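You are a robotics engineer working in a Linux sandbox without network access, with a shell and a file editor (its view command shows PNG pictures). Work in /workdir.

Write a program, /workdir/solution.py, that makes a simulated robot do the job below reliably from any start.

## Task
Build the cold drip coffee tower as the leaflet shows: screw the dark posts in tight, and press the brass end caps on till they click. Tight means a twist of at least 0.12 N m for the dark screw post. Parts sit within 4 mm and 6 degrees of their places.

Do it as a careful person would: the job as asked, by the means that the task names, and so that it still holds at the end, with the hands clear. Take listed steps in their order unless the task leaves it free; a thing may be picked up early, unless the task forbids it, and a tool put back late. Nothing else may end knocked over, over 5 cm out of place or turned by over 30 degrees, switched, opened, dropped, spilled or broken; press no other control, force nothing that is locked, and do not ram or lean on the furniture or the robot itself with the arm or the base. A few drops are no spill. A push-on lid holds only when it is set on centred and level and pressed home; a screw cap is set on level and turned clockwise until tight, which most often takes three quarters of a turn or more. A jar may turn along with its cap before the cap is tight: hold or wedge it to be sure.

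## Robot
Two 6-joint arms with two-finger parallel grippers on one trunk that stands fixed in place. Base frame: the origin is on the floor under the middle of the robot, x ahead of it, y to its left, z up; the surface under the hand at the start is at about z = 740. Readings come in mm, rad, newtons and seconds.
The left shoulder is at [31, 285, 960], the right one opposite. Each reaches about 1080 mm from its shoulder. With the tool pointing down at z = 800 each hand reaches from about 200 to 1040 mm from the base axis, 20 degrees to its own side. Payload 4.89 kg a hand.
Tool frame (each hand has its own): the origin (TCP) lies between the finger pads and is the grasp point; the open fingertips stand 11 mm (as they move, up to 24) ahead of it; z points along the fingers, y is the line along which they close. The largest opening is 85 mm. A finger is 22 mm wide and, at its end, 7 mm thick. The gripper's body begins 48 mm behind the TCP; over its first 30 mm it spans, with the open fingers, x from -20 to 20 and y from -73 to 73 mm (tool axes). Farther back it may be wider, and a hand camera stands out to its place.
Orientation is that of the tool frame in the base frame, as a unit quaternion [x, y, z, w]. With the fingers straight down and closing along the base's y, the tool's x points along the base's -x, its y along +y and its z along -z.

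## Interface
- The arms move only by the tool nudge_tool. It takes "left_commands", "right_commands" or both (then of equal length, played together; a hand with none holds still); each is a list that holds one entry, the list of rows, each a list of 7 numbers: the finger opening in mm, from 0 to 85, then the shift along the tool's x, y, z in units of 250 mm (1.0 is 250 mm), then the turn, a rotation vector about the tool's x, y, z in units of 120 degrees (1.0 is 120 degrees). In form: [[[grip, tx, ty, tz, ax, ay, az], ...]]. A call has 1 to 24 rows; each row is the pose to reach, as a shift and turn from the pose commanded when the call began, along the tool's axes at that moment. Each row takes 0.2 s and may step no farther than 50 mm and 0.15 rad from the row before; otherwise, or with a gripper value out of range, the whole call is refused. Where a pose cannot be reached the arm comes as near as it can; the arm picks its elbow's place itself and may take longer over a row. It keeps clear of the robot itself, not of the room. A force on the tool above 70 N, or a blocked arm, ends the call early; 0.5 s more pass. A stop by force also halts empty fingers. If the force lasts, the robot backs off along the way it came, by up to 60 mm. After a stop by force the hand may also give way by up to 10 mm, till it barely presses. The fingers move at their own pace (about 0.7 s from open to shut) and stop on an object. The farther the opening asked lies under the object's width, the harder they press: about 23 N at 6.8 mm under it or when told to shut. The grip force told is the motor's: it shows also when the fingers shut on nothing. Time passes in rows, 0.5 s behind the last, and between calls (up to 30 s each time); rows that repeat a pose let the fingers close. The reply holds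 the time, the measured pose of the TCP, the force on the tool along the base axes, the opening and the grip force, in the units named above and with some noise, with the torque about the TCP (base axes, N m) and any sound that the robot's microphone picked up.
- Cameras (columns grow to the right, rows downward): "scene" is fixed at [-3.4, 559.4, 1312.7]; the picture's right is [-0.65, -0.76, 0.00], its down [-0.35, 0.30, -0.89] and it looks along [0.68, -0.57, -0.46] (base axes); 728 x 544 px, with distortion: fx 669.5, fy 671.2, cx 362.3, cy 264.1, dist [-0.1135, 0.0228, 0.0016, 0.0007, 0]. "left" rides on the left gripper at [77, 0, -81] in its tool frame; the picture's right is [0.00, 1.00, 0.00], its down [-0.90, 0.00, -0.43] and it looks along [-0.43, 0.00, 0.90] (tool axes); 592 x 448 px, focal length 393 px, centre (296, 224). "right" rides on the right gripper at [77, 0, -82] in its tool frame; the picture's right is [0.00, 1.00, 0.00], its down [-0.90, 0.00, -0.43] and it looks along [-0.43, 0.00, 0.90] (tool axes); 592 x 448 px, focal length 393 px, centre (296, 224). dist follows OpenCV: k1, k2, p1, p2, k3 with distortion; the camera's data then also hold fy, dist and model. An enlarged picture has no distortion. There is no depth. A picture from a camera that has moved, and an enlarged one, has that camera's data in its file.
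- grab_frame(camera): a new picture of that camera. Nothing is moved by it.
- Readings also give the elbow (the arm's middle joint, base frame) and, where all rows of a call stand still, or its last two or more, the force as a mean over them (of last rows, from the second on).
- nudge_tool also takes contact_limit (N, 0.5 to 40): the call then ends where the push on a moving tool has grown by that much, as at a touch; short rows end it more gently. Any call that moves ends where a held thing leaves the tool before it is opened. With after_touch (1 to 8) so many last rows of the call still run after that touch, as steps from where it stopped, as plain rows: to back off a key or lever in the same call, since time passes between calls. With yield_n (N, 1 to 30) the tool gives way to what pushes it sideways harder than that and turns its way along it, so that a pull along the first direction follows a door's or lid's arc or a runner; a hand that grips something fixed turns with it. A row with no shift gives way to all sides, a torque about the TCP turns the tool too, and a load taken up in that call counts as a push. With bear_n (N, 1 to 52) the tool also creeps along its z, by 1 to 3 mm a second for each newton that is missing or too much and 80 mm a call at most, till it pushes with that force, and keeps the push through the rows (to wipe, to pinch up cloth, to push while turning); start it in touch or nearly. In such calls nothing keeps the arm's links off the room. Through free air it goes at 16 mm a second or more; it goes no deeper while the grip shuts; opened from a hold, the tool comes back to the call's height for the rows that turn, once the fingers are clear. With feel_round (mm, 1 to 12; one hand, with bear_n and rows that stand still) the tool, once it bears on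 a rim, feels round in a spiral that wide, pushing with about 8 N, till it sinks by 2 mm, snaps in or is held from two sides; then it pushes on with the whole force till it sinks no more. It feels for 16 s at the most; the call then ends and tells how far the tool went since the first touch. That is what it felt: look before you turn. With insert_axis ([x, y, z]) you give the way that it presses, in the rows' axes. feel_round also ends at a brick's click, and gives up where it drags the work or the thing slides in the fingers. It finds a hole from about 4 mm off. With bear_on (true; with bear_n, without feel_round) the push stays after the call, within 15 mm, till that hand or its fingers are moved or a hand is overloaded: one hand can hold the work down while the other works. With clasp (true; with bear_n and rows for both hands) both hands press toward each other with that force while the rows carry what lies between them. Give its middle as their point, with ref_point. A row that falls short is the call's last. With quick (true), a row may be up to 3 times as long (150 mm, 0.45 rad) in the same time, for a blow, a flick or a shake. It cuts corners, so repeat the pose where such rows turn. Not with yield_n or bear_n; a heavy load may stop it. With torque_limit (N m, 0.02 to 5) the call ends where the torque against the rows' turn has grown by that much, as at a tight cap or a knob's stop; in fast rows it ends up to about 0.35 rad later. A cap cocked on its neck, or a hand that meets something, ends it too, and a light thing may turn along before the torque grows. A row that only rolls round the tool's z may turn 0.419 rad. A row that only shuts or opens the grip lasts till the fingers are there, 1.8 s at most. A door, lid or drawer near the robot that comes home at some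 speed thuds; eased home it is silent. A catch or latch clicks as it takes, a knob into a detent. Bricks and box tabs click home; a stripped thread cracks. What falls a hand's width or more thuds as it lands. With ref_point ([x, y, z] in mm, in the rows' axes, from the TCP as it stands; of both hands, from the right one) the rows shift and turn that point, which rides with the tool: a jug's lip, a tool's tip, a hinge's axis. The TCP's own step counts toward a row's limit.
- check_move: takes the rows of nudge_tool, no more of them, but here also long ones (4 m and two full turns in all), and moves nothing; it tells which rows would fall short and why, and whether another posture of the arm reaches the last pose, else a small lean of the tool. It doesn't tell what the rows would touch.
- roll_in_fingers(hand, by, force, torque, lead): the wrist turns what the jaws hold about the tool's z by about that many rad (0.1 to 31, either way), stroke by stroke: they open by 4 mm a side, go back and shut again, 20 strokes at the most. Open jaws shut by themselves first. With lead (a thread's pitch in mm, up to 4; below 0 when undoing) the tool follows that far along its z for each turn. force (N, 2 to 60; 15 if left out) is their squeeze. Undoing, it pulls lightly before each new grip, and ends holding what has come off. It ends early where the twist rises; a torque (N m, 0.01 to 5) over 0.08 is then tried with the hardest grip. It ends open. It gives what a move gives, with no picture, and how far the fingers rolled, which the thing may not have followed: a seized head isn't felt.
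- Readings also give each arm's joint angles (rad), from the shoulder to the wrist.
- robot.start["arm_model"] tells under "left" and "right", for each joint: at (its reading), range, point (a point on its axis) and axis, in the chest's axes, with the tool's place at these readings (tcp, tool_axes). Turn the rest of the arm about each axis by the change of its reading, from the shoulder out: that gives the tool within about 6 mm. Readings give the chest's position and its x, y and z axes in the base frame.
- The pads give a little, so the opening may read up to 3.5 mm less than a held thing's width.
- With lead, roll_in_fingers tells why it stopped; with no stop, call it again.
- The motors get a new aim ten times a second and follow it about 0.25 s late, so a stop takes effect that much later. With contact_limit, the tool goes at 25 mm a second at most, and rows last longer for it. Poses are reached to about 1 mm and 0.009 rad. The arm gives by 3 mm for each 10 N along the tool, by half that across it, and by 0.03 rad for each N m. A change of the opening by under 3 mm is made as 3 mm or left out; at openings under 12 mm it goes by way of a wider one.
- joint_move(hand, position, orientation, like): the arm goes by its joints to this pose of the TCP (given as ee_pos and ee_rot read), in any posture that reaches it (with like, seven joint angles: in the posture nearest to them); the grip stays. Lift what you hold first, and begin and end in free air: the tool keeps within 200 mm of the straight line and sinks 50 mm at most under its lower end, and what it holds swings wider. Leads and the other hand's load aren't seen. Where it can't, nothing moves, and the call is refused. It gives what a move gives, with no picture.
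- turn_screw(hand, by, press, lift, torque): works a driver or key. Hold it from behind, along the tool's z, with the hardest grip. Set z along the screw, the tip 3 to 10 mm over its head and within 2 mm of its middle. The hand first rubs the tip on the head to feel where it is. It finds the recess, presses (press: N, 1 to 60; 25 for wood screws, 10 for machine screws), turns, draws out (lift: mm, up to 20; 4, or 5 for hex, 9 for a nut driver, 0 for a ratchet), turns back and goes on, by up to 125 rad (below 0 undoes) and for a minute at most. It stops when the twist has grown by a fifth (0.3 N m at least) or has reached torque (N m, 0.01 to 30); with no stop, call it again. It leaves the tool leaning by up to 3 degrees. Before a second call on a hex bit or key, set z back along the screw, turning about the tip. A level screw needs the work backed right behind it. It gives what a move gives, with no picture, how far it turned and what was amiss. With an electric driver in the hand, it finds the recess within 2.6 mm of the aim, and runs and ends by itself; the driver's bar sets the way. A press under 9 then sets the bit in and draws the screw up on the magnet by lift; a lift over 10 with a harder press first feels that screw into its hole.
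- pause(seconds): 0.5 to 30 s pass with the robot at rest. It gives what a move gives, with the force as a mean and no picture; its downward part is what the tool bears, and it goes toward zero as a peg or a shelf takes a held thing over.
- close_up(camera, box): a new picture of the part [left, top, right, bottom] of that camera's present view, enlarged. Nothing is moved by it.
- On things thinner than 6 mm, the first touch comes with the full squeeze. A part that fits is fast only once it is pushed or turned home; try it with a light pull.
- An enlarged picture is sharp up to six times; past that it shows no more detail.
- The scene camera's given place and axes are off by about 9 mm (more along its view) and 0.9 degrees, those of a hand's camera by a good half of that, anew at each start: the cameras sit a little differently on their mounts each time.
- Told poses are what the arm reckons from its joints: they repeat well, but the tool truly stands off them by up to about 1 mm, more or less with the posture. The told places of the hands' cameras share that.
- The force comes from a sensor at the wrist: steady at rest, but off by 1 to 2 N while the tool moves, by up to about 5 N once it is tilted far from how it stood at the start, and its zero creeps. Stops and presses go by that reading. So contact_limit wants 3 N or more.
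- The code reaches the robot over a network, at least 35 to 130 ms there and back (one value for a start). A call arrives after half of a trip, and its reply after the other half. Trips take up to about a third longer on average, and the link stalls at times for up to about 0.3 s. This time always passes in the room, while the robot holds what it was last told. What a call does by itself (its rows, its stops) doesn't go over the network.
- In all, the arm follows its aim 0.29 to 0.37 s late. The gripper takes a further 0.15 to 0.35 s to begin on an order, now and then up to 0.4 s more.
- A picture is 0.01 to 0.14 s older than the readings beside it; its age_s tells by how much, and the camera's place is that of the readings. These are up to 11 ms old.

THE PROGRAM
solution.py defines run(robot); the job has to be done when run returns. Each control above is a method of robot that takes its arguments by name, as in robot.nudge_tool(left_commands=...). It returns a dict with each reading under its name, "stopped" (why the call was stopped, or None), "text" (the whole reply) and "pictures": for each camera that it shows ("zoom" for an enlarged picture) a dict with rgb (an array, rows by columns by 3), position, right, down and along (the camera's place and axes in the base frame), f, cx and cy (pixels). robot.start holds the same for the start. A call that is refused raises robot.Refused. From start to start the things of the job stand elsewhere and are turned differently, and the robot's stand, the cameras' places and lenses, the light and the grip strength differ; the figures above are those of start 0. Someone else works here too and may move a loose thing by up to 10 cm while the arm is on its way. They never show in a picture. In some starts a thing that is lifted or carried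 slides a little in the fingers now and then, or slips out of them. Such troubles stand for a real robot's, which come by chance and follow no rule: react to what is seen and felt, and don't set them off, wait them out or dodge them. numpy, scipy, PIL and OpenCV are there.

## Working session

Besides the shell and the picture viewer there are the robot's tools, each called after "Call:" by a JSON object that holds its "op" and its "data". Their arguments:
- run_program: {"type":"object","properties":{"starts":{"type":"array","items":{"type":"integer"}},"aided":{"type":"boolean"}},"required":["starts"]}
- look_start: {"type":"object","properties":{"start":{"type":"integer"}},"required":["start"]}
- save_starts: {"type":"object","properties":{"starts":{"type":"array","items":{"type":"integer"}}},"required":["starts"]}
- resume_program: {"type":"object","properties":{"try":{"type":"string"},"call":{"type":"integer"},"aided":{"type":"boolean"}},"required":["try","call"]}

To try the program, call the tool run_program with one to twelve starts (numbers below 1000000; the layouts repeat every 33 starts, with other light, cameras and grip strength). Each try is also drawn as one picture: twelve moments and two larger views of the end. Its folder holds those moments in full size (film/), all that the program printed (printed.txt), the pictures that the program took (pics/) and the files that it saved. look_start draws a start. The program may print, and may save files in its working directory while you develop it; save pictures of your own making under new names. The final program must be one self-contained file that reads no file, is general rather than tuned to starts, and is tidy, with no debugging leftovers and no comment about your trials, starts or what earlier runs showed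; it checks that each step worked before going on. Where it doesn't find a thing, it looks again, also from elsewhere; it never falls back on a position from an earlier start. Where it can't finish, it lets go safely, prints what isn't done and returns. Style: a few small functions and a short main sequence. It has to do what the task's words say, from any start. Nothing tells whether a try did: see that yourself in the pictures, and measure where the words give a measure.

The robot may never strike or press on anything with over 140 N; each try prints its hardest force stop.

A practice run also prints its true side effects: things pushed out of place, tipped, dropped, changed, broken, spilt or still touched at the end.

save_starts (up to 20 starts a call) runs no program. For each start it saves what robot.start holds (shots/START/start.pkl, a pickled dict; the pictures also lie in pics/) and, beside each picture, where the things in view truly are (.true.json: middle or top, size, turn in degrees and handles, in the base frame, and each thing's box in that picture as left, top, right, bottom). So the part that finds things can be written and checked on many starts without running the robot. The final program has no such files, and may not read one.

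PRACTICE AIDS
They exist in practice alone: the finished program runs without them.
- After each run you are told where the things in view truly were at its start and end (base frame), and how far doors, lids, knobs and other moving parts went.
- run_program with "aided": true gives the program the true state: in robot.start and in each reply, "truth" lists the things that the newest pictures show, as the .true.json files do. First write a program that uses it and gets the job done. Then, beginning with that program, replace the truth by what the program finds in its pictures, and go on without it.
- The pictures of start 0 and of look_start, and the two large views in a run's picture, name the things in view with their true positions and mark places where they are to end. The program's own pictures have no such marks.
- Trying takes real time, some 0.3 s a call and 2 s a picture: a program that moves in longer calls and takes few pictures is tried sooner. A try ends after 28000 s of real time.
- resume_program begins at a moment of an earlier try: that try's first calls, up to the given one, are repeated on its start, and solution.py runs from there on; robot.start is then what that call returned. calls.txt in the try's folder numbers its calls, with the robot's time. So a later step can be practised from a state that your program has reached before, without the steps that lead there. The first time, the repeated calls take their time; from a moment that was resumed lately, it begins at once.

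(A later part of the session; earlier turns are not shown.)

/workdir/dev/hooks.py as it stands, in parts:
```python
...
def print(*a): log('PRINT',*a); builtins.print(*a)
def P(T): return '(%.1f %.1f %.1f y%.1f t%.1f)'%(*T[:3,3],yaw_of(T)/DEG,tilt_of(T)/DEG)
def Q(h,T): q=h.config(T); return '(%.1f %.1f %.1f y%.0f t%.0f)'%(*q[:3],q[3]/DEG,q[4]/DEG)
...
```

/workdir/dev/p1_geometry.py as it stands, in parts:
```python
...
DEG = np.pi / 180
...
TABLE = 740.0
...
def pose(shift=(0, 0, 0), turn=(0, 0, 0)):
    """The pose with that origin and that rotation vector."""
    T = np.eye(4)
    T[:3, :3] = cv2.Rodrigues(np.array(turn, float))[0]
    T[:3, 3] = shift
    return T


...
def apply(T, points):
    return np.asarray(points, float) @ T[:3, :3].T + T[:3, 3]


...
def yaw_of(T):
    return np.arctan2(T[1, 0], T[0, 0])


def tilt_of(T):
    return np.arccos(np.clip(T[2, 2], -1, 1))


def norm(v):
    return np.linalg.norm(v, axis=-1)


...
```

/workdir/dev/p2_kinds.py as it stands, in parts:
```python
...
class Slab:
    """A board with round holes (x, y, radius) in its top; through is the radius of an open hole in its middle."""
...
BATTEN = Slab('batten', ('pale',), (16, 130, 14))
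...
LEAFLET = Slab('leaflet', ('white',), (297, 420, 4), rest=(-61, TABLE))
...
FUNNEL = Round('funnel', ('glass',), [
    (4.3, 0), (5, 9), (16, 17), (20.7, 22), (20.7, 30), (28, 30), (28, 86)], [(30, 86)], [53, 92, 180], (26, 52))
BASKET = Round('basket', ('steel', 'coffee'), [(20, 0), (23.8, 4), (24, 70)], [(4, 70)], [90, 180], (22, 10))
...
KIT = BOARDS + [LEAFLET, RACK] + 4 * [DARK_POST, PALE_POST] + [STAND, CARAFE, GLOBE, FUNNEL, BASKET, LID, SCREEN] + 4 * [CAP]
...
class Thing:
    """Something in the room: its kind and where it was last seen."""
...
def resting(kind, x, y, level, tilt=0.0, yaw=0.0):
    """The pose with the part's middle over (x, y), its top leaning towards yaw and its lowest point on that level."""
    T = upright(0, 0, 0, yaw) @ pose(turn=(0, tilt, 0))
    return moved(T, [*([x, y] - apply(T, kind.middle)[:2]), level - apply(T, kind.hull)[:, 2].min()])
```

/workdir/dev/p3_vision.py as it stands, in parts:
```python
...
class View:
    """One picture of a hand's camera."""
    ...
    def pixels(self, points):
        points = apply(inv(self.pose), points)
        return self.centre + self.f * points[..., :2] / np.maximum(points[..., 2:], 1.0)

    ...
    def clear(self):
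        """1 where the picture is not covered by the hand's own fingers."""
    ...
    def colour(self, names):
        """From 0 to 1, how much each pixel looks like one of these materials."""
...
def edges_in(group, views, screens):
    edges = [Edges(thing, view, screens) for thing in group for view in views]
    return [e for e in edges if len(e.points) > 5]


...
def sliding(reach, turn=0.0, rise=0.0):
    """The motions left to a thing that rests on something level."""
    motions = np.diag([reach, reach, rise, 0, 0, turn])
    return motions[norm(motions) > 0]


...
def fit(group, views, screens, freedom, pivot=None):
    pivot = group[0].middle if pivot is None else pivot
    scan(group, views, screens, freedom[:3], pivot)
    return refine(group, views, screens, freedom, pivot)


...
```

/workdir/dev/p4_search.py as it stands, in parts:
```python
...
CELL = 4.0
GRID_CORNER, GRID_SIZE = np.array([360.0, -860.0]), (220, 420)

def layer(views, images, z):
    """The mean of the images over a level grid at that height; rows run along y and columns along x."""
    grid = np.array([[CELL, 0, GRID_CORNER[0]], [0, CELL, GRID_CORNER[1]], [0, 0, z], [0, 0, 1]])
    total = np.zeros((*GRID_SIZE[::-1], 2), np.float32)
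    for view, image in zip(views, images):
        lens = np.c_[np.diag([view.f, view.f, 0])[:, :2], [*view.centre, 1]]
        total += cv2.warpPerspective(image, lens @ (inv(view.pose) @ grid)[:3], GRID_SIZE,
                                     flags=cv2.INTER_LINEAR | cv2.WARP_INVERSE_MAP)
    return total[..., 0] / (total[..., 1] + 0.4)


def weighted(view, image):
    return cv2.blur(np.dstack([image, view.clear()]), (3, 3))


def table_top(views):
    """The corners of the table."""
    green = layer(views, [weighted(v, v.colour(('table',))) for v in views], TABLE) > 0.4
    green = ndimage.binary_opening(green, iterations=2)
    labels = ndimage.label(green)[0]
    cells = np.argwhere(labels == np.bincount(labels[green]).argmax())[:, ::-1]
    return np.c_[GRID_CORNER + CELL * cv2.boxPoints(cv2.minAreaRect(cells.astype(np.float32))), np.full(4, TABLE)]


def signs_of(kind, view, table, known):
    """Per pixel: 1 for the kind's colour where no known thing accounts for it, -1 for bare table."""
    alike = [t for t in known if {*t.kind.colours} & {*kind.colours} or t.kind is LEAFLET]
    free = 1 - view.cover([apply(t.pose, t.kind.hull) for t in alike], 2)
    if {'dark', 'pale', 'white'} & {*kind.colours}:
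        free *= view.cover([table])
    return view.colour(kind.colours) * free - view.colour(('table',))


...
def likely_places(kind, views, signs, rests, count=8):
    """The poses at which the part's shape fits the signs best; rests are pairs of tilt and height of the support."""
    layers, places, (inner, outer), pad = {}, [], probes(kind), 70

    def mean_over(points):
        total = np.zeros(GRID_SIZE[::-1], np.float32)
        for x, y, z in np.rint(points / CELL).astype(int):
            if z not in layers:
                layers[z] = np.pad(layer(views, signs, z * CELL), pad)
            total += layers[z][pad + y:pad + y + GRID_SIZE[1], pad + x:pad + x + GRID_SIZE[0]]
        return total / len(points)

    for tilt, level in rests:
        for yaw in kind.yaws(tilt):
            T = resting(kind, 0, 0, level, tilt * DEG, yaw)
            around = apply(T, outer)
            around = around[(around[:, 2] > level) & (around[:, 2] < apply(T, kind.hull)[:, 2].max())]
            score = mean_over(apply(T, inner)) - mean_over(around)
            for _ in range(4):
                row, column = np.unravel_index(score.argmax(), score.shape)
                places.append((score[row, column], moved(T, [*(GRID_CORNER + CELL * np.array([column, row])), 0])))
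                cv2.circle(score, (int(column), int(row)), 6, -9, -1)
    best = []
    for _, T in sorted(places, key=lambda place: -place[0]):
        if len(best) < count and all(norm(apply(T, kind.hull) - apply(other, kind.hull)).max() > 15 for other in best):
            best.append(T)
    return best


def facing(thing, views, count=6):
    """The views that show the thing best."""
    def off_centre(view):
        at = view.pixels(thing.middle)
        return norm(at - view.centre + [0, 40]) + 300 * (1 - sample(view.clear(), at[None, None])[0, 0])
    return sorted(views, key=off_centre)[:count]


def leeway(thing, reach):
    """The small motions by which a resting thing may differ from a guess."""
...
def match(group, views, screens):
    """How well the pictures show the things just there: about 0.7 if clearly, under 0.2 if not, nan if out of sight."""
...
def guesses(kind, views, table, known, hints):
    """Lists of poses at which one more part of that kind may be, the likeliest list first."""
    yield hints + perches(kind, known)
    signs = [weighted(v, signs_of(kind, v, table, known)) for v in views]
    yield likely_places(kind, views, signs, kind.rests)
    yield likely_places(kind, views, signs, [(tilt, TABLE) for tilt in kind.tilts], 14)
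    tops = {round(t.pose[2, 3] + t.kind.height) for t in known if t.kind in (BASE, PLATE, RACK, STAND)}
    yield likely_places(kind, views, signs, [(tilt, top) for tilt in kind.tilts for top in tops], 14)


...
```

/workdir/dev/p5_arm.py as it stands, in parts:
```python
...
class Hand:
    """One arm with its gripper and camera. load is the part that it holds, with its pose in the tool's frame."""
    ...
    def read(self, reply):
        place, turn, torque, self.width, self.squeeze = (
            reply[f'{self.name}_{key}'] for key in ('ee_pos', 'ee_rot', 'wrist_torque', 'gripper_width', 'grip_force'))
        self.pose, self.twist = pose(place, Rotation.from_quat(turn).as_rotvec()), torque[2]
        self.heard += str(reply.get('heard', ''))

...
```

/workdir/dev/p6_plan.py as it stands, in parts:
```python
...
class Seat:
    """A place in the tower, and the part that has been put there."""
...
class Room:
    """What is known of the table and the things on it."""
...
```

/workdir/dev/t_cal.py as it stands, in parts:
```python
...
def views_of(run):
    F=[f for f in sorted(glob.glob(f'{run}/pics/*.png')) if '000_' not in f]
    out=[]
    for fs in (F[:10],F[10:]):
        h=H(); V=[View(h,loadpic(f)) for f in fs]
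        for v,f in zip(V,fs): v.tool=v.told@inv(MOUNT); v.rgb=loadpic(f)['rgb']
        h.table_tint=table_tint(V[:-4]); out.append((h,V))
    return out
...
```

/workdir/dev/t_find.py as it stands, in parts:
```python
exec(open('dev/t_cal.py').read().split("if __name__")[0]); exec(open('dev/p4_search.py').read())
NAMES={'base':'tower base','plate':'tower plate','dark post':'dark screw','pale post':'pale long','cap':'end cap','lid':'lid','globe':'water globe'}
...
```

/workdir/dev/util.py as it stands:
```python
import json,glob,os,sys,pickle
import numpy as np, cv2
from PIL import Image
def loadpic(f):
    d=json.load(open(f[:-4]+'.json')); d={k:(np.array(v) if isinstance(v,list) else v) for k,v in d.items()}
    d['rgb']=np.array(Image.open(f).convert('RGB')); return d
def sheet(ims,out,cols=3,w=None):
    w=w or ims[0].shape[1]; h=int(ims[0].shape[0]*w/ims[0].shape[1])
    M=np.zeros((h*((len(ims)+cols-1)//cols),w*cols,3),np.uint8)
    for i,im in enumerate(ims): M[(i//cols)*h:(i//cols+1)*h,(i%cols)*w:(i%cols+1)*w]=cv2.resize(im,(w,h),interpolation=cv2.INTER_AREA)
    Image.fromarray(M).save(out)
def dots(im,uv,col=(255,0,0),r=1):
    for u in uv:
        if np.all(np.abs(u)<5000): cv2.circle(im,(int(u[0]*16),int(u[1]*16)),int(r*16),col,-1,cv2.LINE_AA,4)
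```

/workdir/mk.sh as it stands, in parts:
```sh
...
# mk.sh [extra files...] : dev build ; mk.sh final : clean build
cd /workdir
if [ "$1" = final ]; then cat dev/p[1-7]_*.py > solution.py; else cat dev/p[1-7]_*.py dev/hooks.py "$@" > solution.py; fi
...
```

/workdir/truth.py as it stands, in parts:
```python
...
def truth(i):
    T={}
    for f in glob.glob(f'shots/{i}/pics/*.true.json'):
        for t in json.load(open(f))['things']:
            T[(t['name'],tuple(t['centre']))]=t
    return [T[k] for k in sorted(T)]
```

```bash
cd /workdir; cat > dev/off.py <<'EOF'
import glob,sys,time
for m in sorted(glob.glob('/workdir/dev/p[1-7]_*.py')): exec(compile(open(m).read(),m,'exec'))
exec(open('/workdir/dev/util.py').read())
sys.path.insert(0,'/workdir'); from truth import truth
KINDS={k.name:k for k in KIT+[BATTEN]}
def P(T): return '(%.1f %.1f %.1f y%.1f t%.1f)'%(*T[:3,3],yaw_of(T)/DEG,tilt_of(T)/DEG)
def states(run):
    f=open(run+'/states.pkl','rb'); out={}
    while True:
        try: n,name,s=pickle.load(f); out[n]=(name,s)
        except EOFError: return out
def room_of(s):
    r=Room.__new__(Room); r.things=[Thing(KINDS[k],T) for k,T in s['things']]; r.table=s['table']; r.floor=s['floor']; r.hands=[]; r.measured_by=None; r.seats=[]
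    for k,o,i in s['seats']:
        q=Seat(KINDS[k],o[:3,3]); q.part=None if i is None else r.things[i]; r.seats.append(q)
    for d in s['hands']:
        h=Hand.__new__(Hand); h.__dict__.update(d); h.side=1 if h.name=='left' else -1; h.load=d['load'] and Thing(KINDS[d['load'][0]],d['load'][1]); r.hands.append(h)
    return r
def picfile(run,n):
    S=sorted(states(run)); F=[f for f in sorted(glob.glob(run+'/pics/*.png'),key=lambda f:int(os.path.basename(f).split('_')[0])) if '/000_' not in f]
    return F[S.index(n)]
def view_at(run,n,room=None,S=None):
    S=S or states(run); name,s=S[n]; room=room or room_of(s); h=[h for h in room.hands if h.name==name][0]
    w=h.width; h.width=[d for d in s['hands'] if d['name']==name][0]['width']
    F=[f for f in sorted(glob.glob(run+'/pics/*.png'),key=lambda f:int(os.path.basename(f).split('_')[0])) if '/000_' not in f]
    p=loadpic(F[sorted(S).index(n)]); v=View(h,p); v.rgb=p['rgb']; v.n=n; h.width=w
    return room,v
def draw(v,things,screens=None,col=(255,0,0),im=None,k=1):
    im=cv2.resize(v.rgb,None,fx=k,fy=k,interpolation=cv2.INTER_CUBIC) if im is None else im
    for e in edges_in(things,[v],things if screens is None else screens): dots(im,(e.at+.5)*k-.5,col,0.8)
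    cv2.putText(im,str(v.n),(5,18),0,.6,(255,255,0),2)
    return im
def crop(v,im,p,size,k=1):
    u=v.pixels(p)*k; s=int(size*k); M=np.float32([[1,0,s-u[0]],[0,1,s-u[1]]])
    return cv2.warpAffine(im,M,(2*s,2*s))
EOF
cat > /tmp/t.py <<'EOF'
exec(open('/workdir/dev/off.py').read())
ims=[]
for s,p in ((0,(700,-315,770)),(15,(482,38,767)),(10,(875,-186,770))):
    run=f'runs/016_start{s}'; S=states(run); room=room_of(pickle.load(open(run+'/world.pkl','rb')))
    V=[view_at(run,n,room,S)[1] for n in sorted(S)]
    t=Thing(FUNNEL,pose(np.array(p)-FUNNEL.middle))
    F=sorted(facing(t,V,12),key=lambda v:norm(v.pose[:3,3]-p))[:6]
    ims+=[crop(v,cv2.resize(v.rgb,None,fx=3,fy=3,interpolation=cv2.INTER_CUBIC),np.array(p,float),65*470/norm(v.pose[:3,3]-p),3) for v in F]
    print([t for t in truth(s) if 'funnel' in t['name']])
sheet(ims,'pics/m.png',6,320)
L=Thing(LEAFLET,resting(LEAFLET,1080,-300,TABLE,-61*DEG,0))
sheet([v.rgb for v in facing(L,V,4)],'pics/m2.png',4,480)
from PIL import Image
a=Image.open('pics/m.png'); b=Image.open('pics/m2.png'); M=Image.new('RGB',(1920,a.height+b.height)); M.paste(a,(0,0)); M.paste(b,(0,a.height)); M.save('pics/m.png')
EOF
python /tmp/t.py
```

```text
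[{'name': 'glass funnel', 'centre': [700.0, -315.0, 770.0], 'size': [56.0, 55.0, 86.0], 'yaw': -144.0, 'tilt': 53, 'foot_top_z': [717.0, 822.0]}]
[{'name': 'glass funnel', 'centre': [482.0, 38.0, 767.0], 'size': [56.0, 55.0, 86.0], 'yaw': -123.0, 'tilt': 93, 'foot_top_z': [728.0, 807.0]}]
[{'name': 'glass funnel', 'centre': [875.0, -186.0, 770.0], 'size': [56.0, 55.0, 86.0], 'yaw': 99.0, 'tilt': 52, 'foot_top_z': [713.0, 827.0]}]
```

View /workdir/pics/m.png

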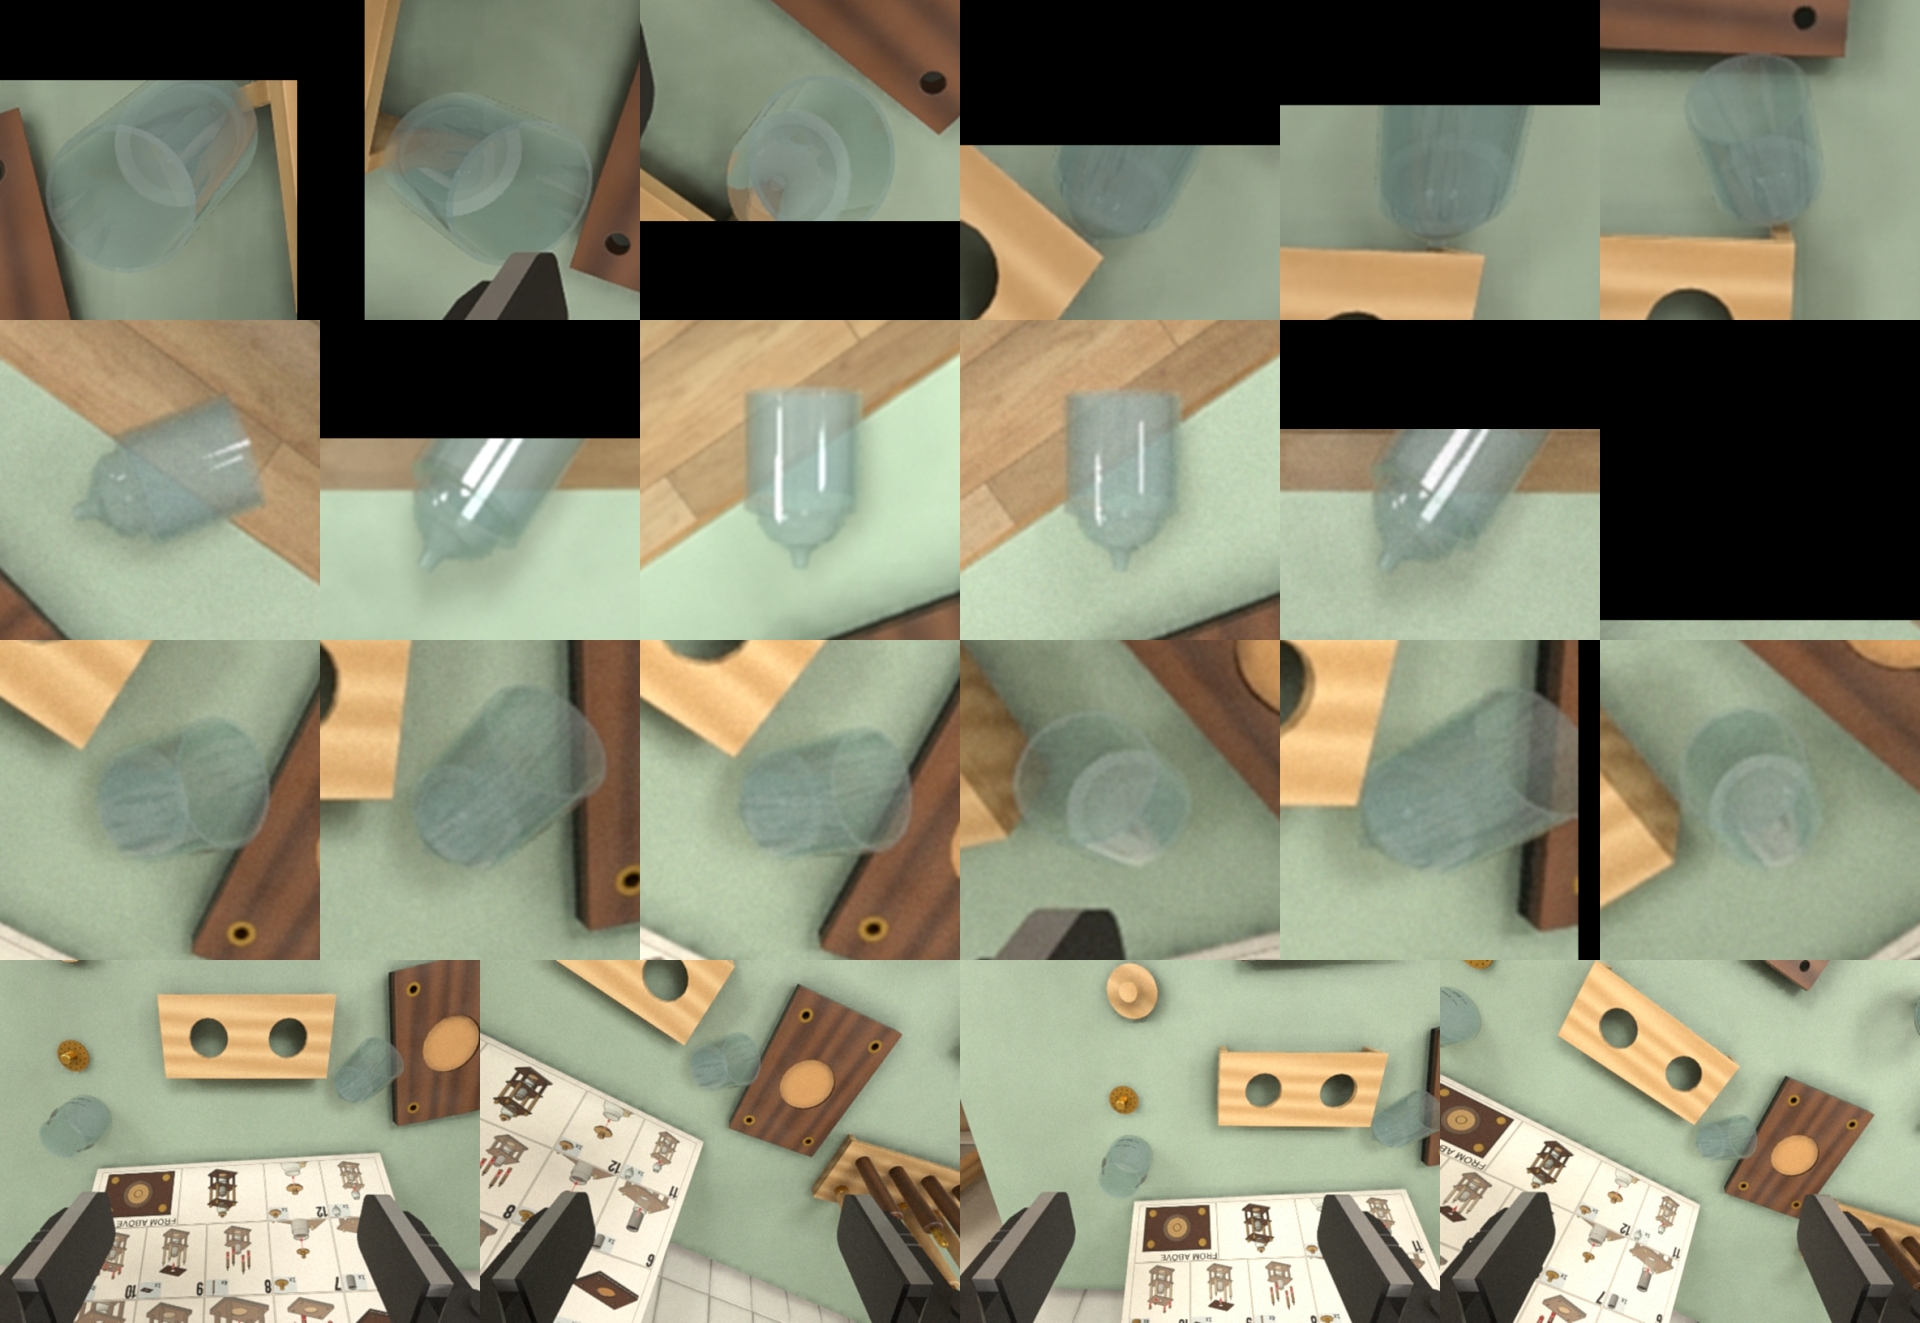

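```bash
cd /workdir; cat > /tmp/t.py <<'EOF'
exec(open('/workdir/dev/off.py').read())
ims=[]
for s,p,tl,yaws in ((0,(700,-315,770),53,range(150,230,10)),(15,(482,38,767),92,range(150,250,10)),(10,(875,-186,770),53,range(80,160,10))):
    run=f'runs/016_start{s}'; S=states(run); room=room_of(pickle.load(open(run+'/world.pkl','rb')))
    V=[view_at(run,n,room,S)[1] for n in sorted(S)]
    known=[t for t in room.things if t.kind is not FUNNEL and (s or t.kind is not BASKET)]
    R=[]
    for y in range(0,360,15):
        t=Thing(FUNNEL,resting(FUNNEL,*p[:2],TABLE,tl*DEG,y*DEG)); F=facing(t,V[:18]); fit([t],F,known,leeway(t,8)); R.append((match([t],F,known),y,t))
    R.sort(key=lambda r:-r[0]); print(s,[(round(a,2),y) for a,y,_ in R[:4]],P(R[0][2].pose),R[0][2].middle); t=R[0][2]
    for v in facing(t,V[:18],3):
        z=65*470/norm(v.pose[:3,3]-p)
        ims.append(crop(v,draw(v,[t],known,k=3),np.array(p,float),z,3))
        m=np.dstack([v.colour(('steel',)),v.colour(('table',))*.6,v.colour(('glass',))])*255
        ims.append(crop(v,cv2.resize(m.astype(np.uint8),None,fx=3,fy=3),np.array(p,float),z,3))
    signs=[weighted(v,signs_of(FUNNEL,v,room.table,known)) for v in V[:18]]
    print([P(T) for T in likely_places(FUNNEL,V[:18],signs,[(tl,TABLE)],4)])
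sheet(ims,'pics/m.png',6,320)
EOF
python /tmp/t.py
```

```text
0 [(np.float64(0.62), 195), (np.float64(0.57), 180), (np.float64(0.47), 210), (np.float64(0.24), 225)] (732.6 -305.2 749.3 y-165.1 t52.4) [ 699.67999144 -313.93611884  775.48023096]
['(717.2 -294.3 743.9 y-120.0 t53.0)', '(703.1 -290.8 743.9 y-75.0 t53.0)', '(694.8 -286.3 743.9 y-60.0 t53.0)', '(737.2 -307.1 743.9 y-165.0 t53.0)']
15 [(np.float64(0.61), 150), (np.float64(0.39), 135), (np.float64(0.32), 180), (np.float64(0.32), 210)] (517.9 13.6 770.2 y-33.8 t92.9) [482.51743924  37.9453043  767.97743756]
['(470.8 18.5 770.4 y-150.0 t92.0)', '(470.5 28.9 770.4 y-165.0 t92.0)', '(473.6 13.6 770.4 y-135.0 t92.0)', '(466.5 51.1 770.4 y165.0 t92.0)']
10 [(np.float64(0.58), 150), (np.float64(0.55), 165), (np.float64(0.33), 120), (np.float64(0.31), 105)] (904.0 -200.9 747.1 y155.7 t52.2) [ 873.03007148 -186.91645663  773.45859603]
['(858.3 -170.8 743.9 y-30.0 t53.0)', '(854.8 -175.1 743.9 y-15.0 t53.0)', '(878.8 -162.3 743.9 y-60.0 t53.0)', '(879.1 -158.8 743.9 y-75.0 t53.0)']
```

View /workdir/pics/m.png

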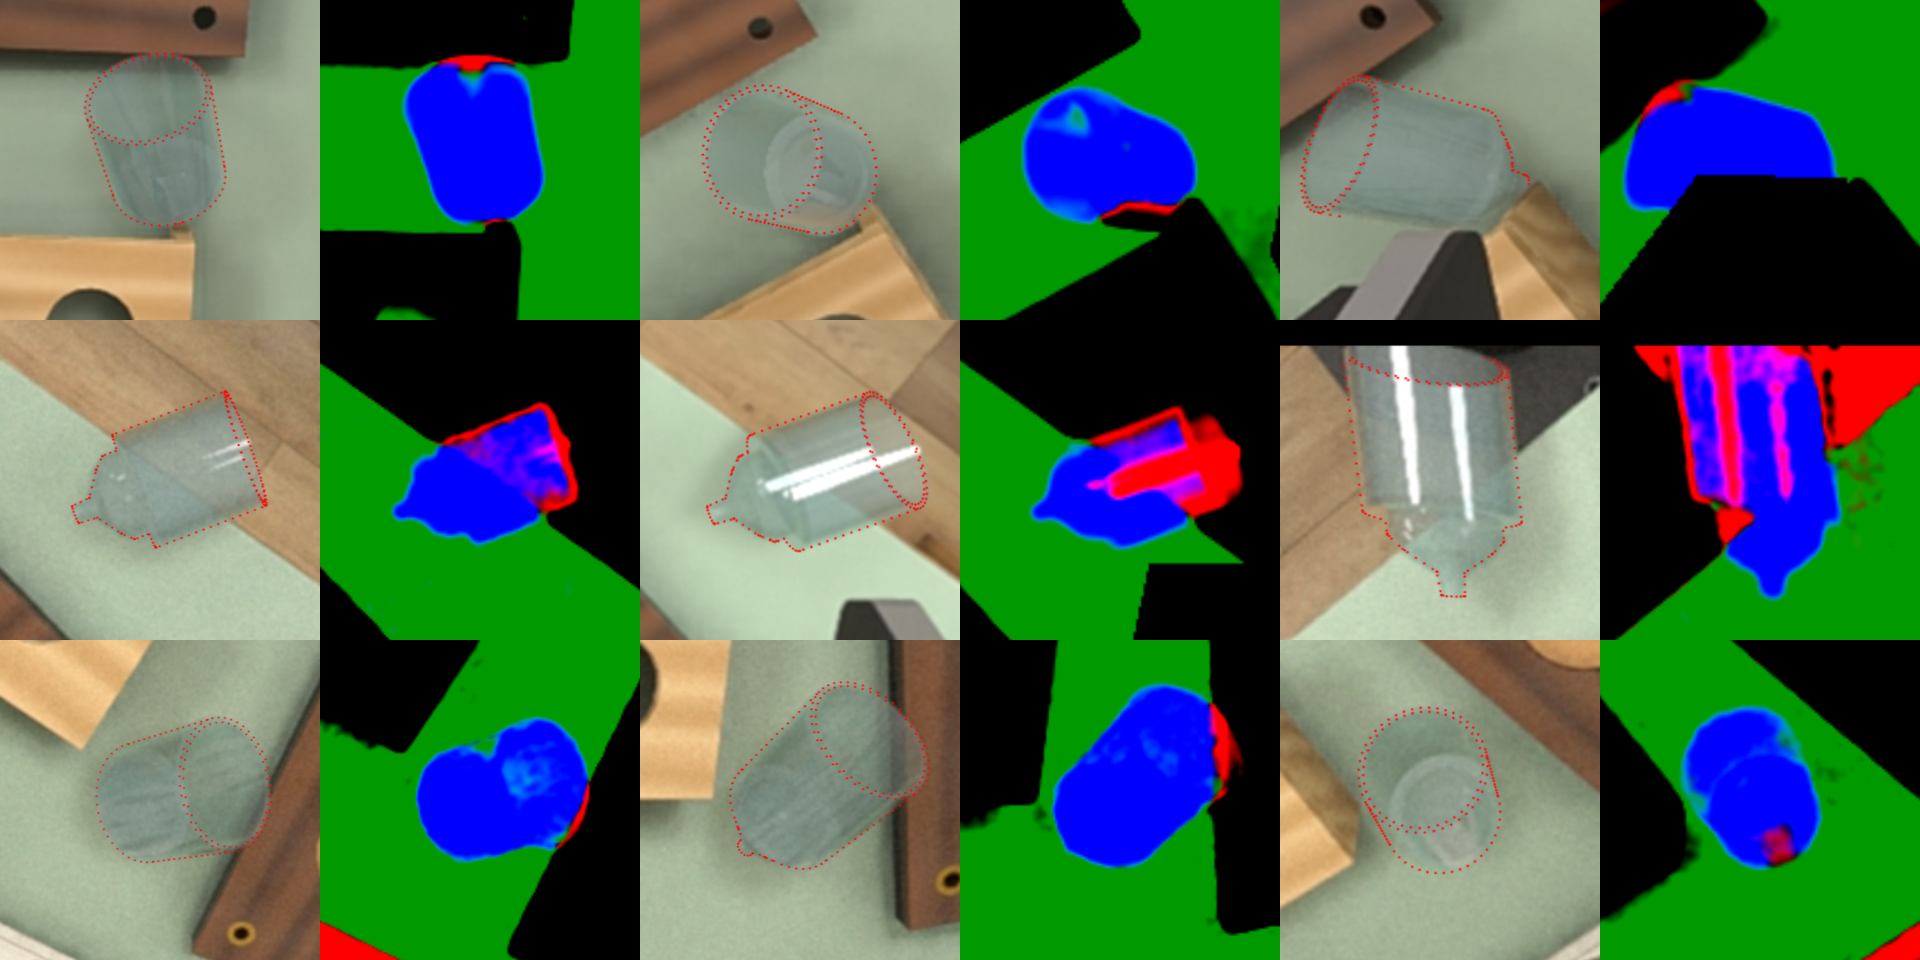

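```bash
cd /workdir; python - <<'EOF'
s=open('dev/p4_search.py').read()
s=s.replace('''def layer(views, images, z):
    """The mean of the images over a level grid at that height; rows run along y and columns along x."""''','''def layer(views, images, z):
    """The means of a colour and of bare table over a level grid at that height; rows run along y, columns along x."""''')
s=s.replace("total = np.zeros((*GRID_SIZE[::-1], 2), np.float32)","total = np.zeros((*GRID_SIZE[::-1], 3), np.float32)")
s=s.replace("    return total[..., 0] / (total[..., 1] + 0.4)","    return [total[..., k] / (total[..., 2] + 0.4) for k in (0, 1)]")
s=s.replace('''def weighted(view, image):
    return cv2.blur(np.dstack([image, view.clear()]), (3, 3))''','''def signs_in(view, colour):
    return cv2.blur(np.dstack([colour, view.colour(('table',)), view.clear()]), (3, 3))''')
s=s.replace("green = layer(views, [weighted(v, v.colour(('table',))) for v in views], TABLE) > 0.4","green = layer(views, [signs_in(v, v.clear()) for v in views], TABLE)[1] > 0.4")
s=s.replace('''def signs_of(kind, view, table, known):
    """Per pixel: 1 for the kind's colour where no known thing accounts for it, -1 for bare table."""''','''def unexplained(kind, view, table, known):
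    """The kind's colour where neither the floor nor a known thing accounts for it."""''')
s=s.replace("    return view.colour(kind.colours) * free - view.colour(('table',))","    return view.colour(kind.colours) * free")
s=s.replace("signs = [weighted(v, signs_of(kind, v, table, known)) for v in views]","signs = [signs_in(v, unexplained(kind, v, table, known)) for v in views]")
s=s.replace('''    def mean_over(points):''','''    def mean_over(points, side):''')
s=s.replace('''                layers[z] = np.pad(layer(views, signs, z * CELL), pad)
            total += layers[z][pad''','''                colour, bare = layer(views, signs, z * CELL)
                layers[z] = np.pad(colour - 2 * bare, pad), np.pad(colour, pad)
            total += layers[z][side][pad''')
s=s.replace("score = mean_over(apply(T, inner)) - mean_over(around)","score = mean_over(apply(T, inner), 0) - mean_over(around, 1)")
open('dev/p4_search.py','w').write(s)
EOF
cat > /tmp/t.py <<'EOF'
exec(open('/workdir/dev/off.py').read())
ims=[]
for s,p,tl,yw in ((0,(700,-315,770),53,-165),(15,(482,38,767),92,-34),(10,(875,-186,770),53,156),(20,0,0,0)):
    run=f'runs/016_start{s}'; S=states(run); room=room_of(pickle.load(open(run+'/world.pkl','rb')))
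    V=[view_at(run,n,room,S)[1] for n in sorted(S)][:18]
    known=[t for t in room.things if t.kind is not FUNNEL and (s or t.kind is not BASKET)]
    if p:
        signs=[signs_in(v,unexplained(FUNNEL,v,room.table,known)) for v in V]
        print(yw,[(round(yaw_of(T)/DEG),round(tilt_of(T)/DEG),round(norm(apply(T,FUNNEL.middle)-p))) for T in likely_places(FUNNEL,V,signs,[(t,TABLE) for t in FUNNEL.tilts],14)])
    R=[]
    for w in (360,380,400,410,420,430,440):
        K=Slab('leaflet',('white',),(297,w,4),rest=(-61,TABLE)); signs=[signs_in(v,unexplained(K,v,room.table,known)) for v in V]
        t=Thing(K,likely_places(K,V,signs,K.rests)[0]); F=facing(t,V); a=P(t.pose)
        fit([t],F,known,np.vstack([sliding(12,3*DEG),[0,0,2,0,0,0],[0,0,0,0,2*DEG,0]])); R.append((round(match([t],F,known),2),w,a,P(t.pose),t))
    print([r[:2] for r in R],max(R)[2:4]); t=max(R)[4]; ims+=[draw(v,[t],known) for v in facing(t,V,2)]
sheet(ims,'pics/m.png',4,480)
EOF
python /tmp/t.py
```

```text
-165 [(-15, 53, 24), (15, 53, 20), (165, 92, 28), (180, 92, 16), (-165, 53, 1), (-165, 92, 12), (150, 92, 28), (-30, 53, 28), (15, 92, 8), (30, 53, 16), (30, 92, 1), (-105, 53, 9), (-45, 53, 17), (45, 92, 4)]
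[(np.float64(0.75), 360), (np.float64(0.22), 380), (np.float64(0.19), 400), (np.float64(0.22), 410), (np.float64(0.26), 420), (np.float64(0.23), 430), (np.float64(0.21), 440)] ('(1049.7 -472.0 869.9 y0.0 t61.0)', '(1038.6 -464.7 872.9 y2.0 t59.8)')
-34 [(30, 92, 3), (15, 92, 7), (-15, 92, 3), (-165, 53, 4), (60, 92, 7), (165, 53, 4), (-105, 53, 7), (-120, 53, 4), (-135, 53, 7), (0, 92, 28), (-60, 92, 31), (-45, 92, 7), (-30, 92, 26), (15, 92, 32)]
[(np.float64(0.81), 360), (np.float64(0.81), 380), (np.float64(0.79), 400), (np.float64(0.22), 410), (np.float64(0.92), 420), (np.float64(0.76), 430), (np.float64(0.23), 440)] ('(1037.7 -300.0 869.9 y0.0 t61.0)', '(1029.4 -300.8 872.3 y-0.0 t60.2)')
156 [(180, 53, 2), (75, 92, 10), (90, 92, 14), (105, 92, 11), (15, 92, 7), (-60, 92, 7), (-105, 53, 6), (-15, 92, 4), (-30, 92, 4), (45, 92, 7), (-75, 92, 6), (60, 92, 10), (-150, 53, 6), (-135, 53, 8)]
[(np.float64(0.43), 360), (np.float64(0.2), 380), (np.float64(0.25), 400), (np.float64(0.25), 410), (np.float64(0.48), 420), (np.float64(0.45), 430), (np.float64(0.4), 440)] ('(1101.7 -336.0 869.9 y0.0 t61.0)', '(1088.9 -337.7 869.3 y1.8 t61.8)')
[(np.float64(0.27), 360), (np.float64(0.22), 380), (np.float64(0.14), 400), (np.float64(0.17), 410), (np.float64(0.33), 420), (np.float64(0.19), 430), (np.float64(0.19), 440)] ('(1109.7 -292.0 869.9 y0.0 t61.0)', '(1097.2 -298.6 869.5 y-0.0 t61.0)')
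```

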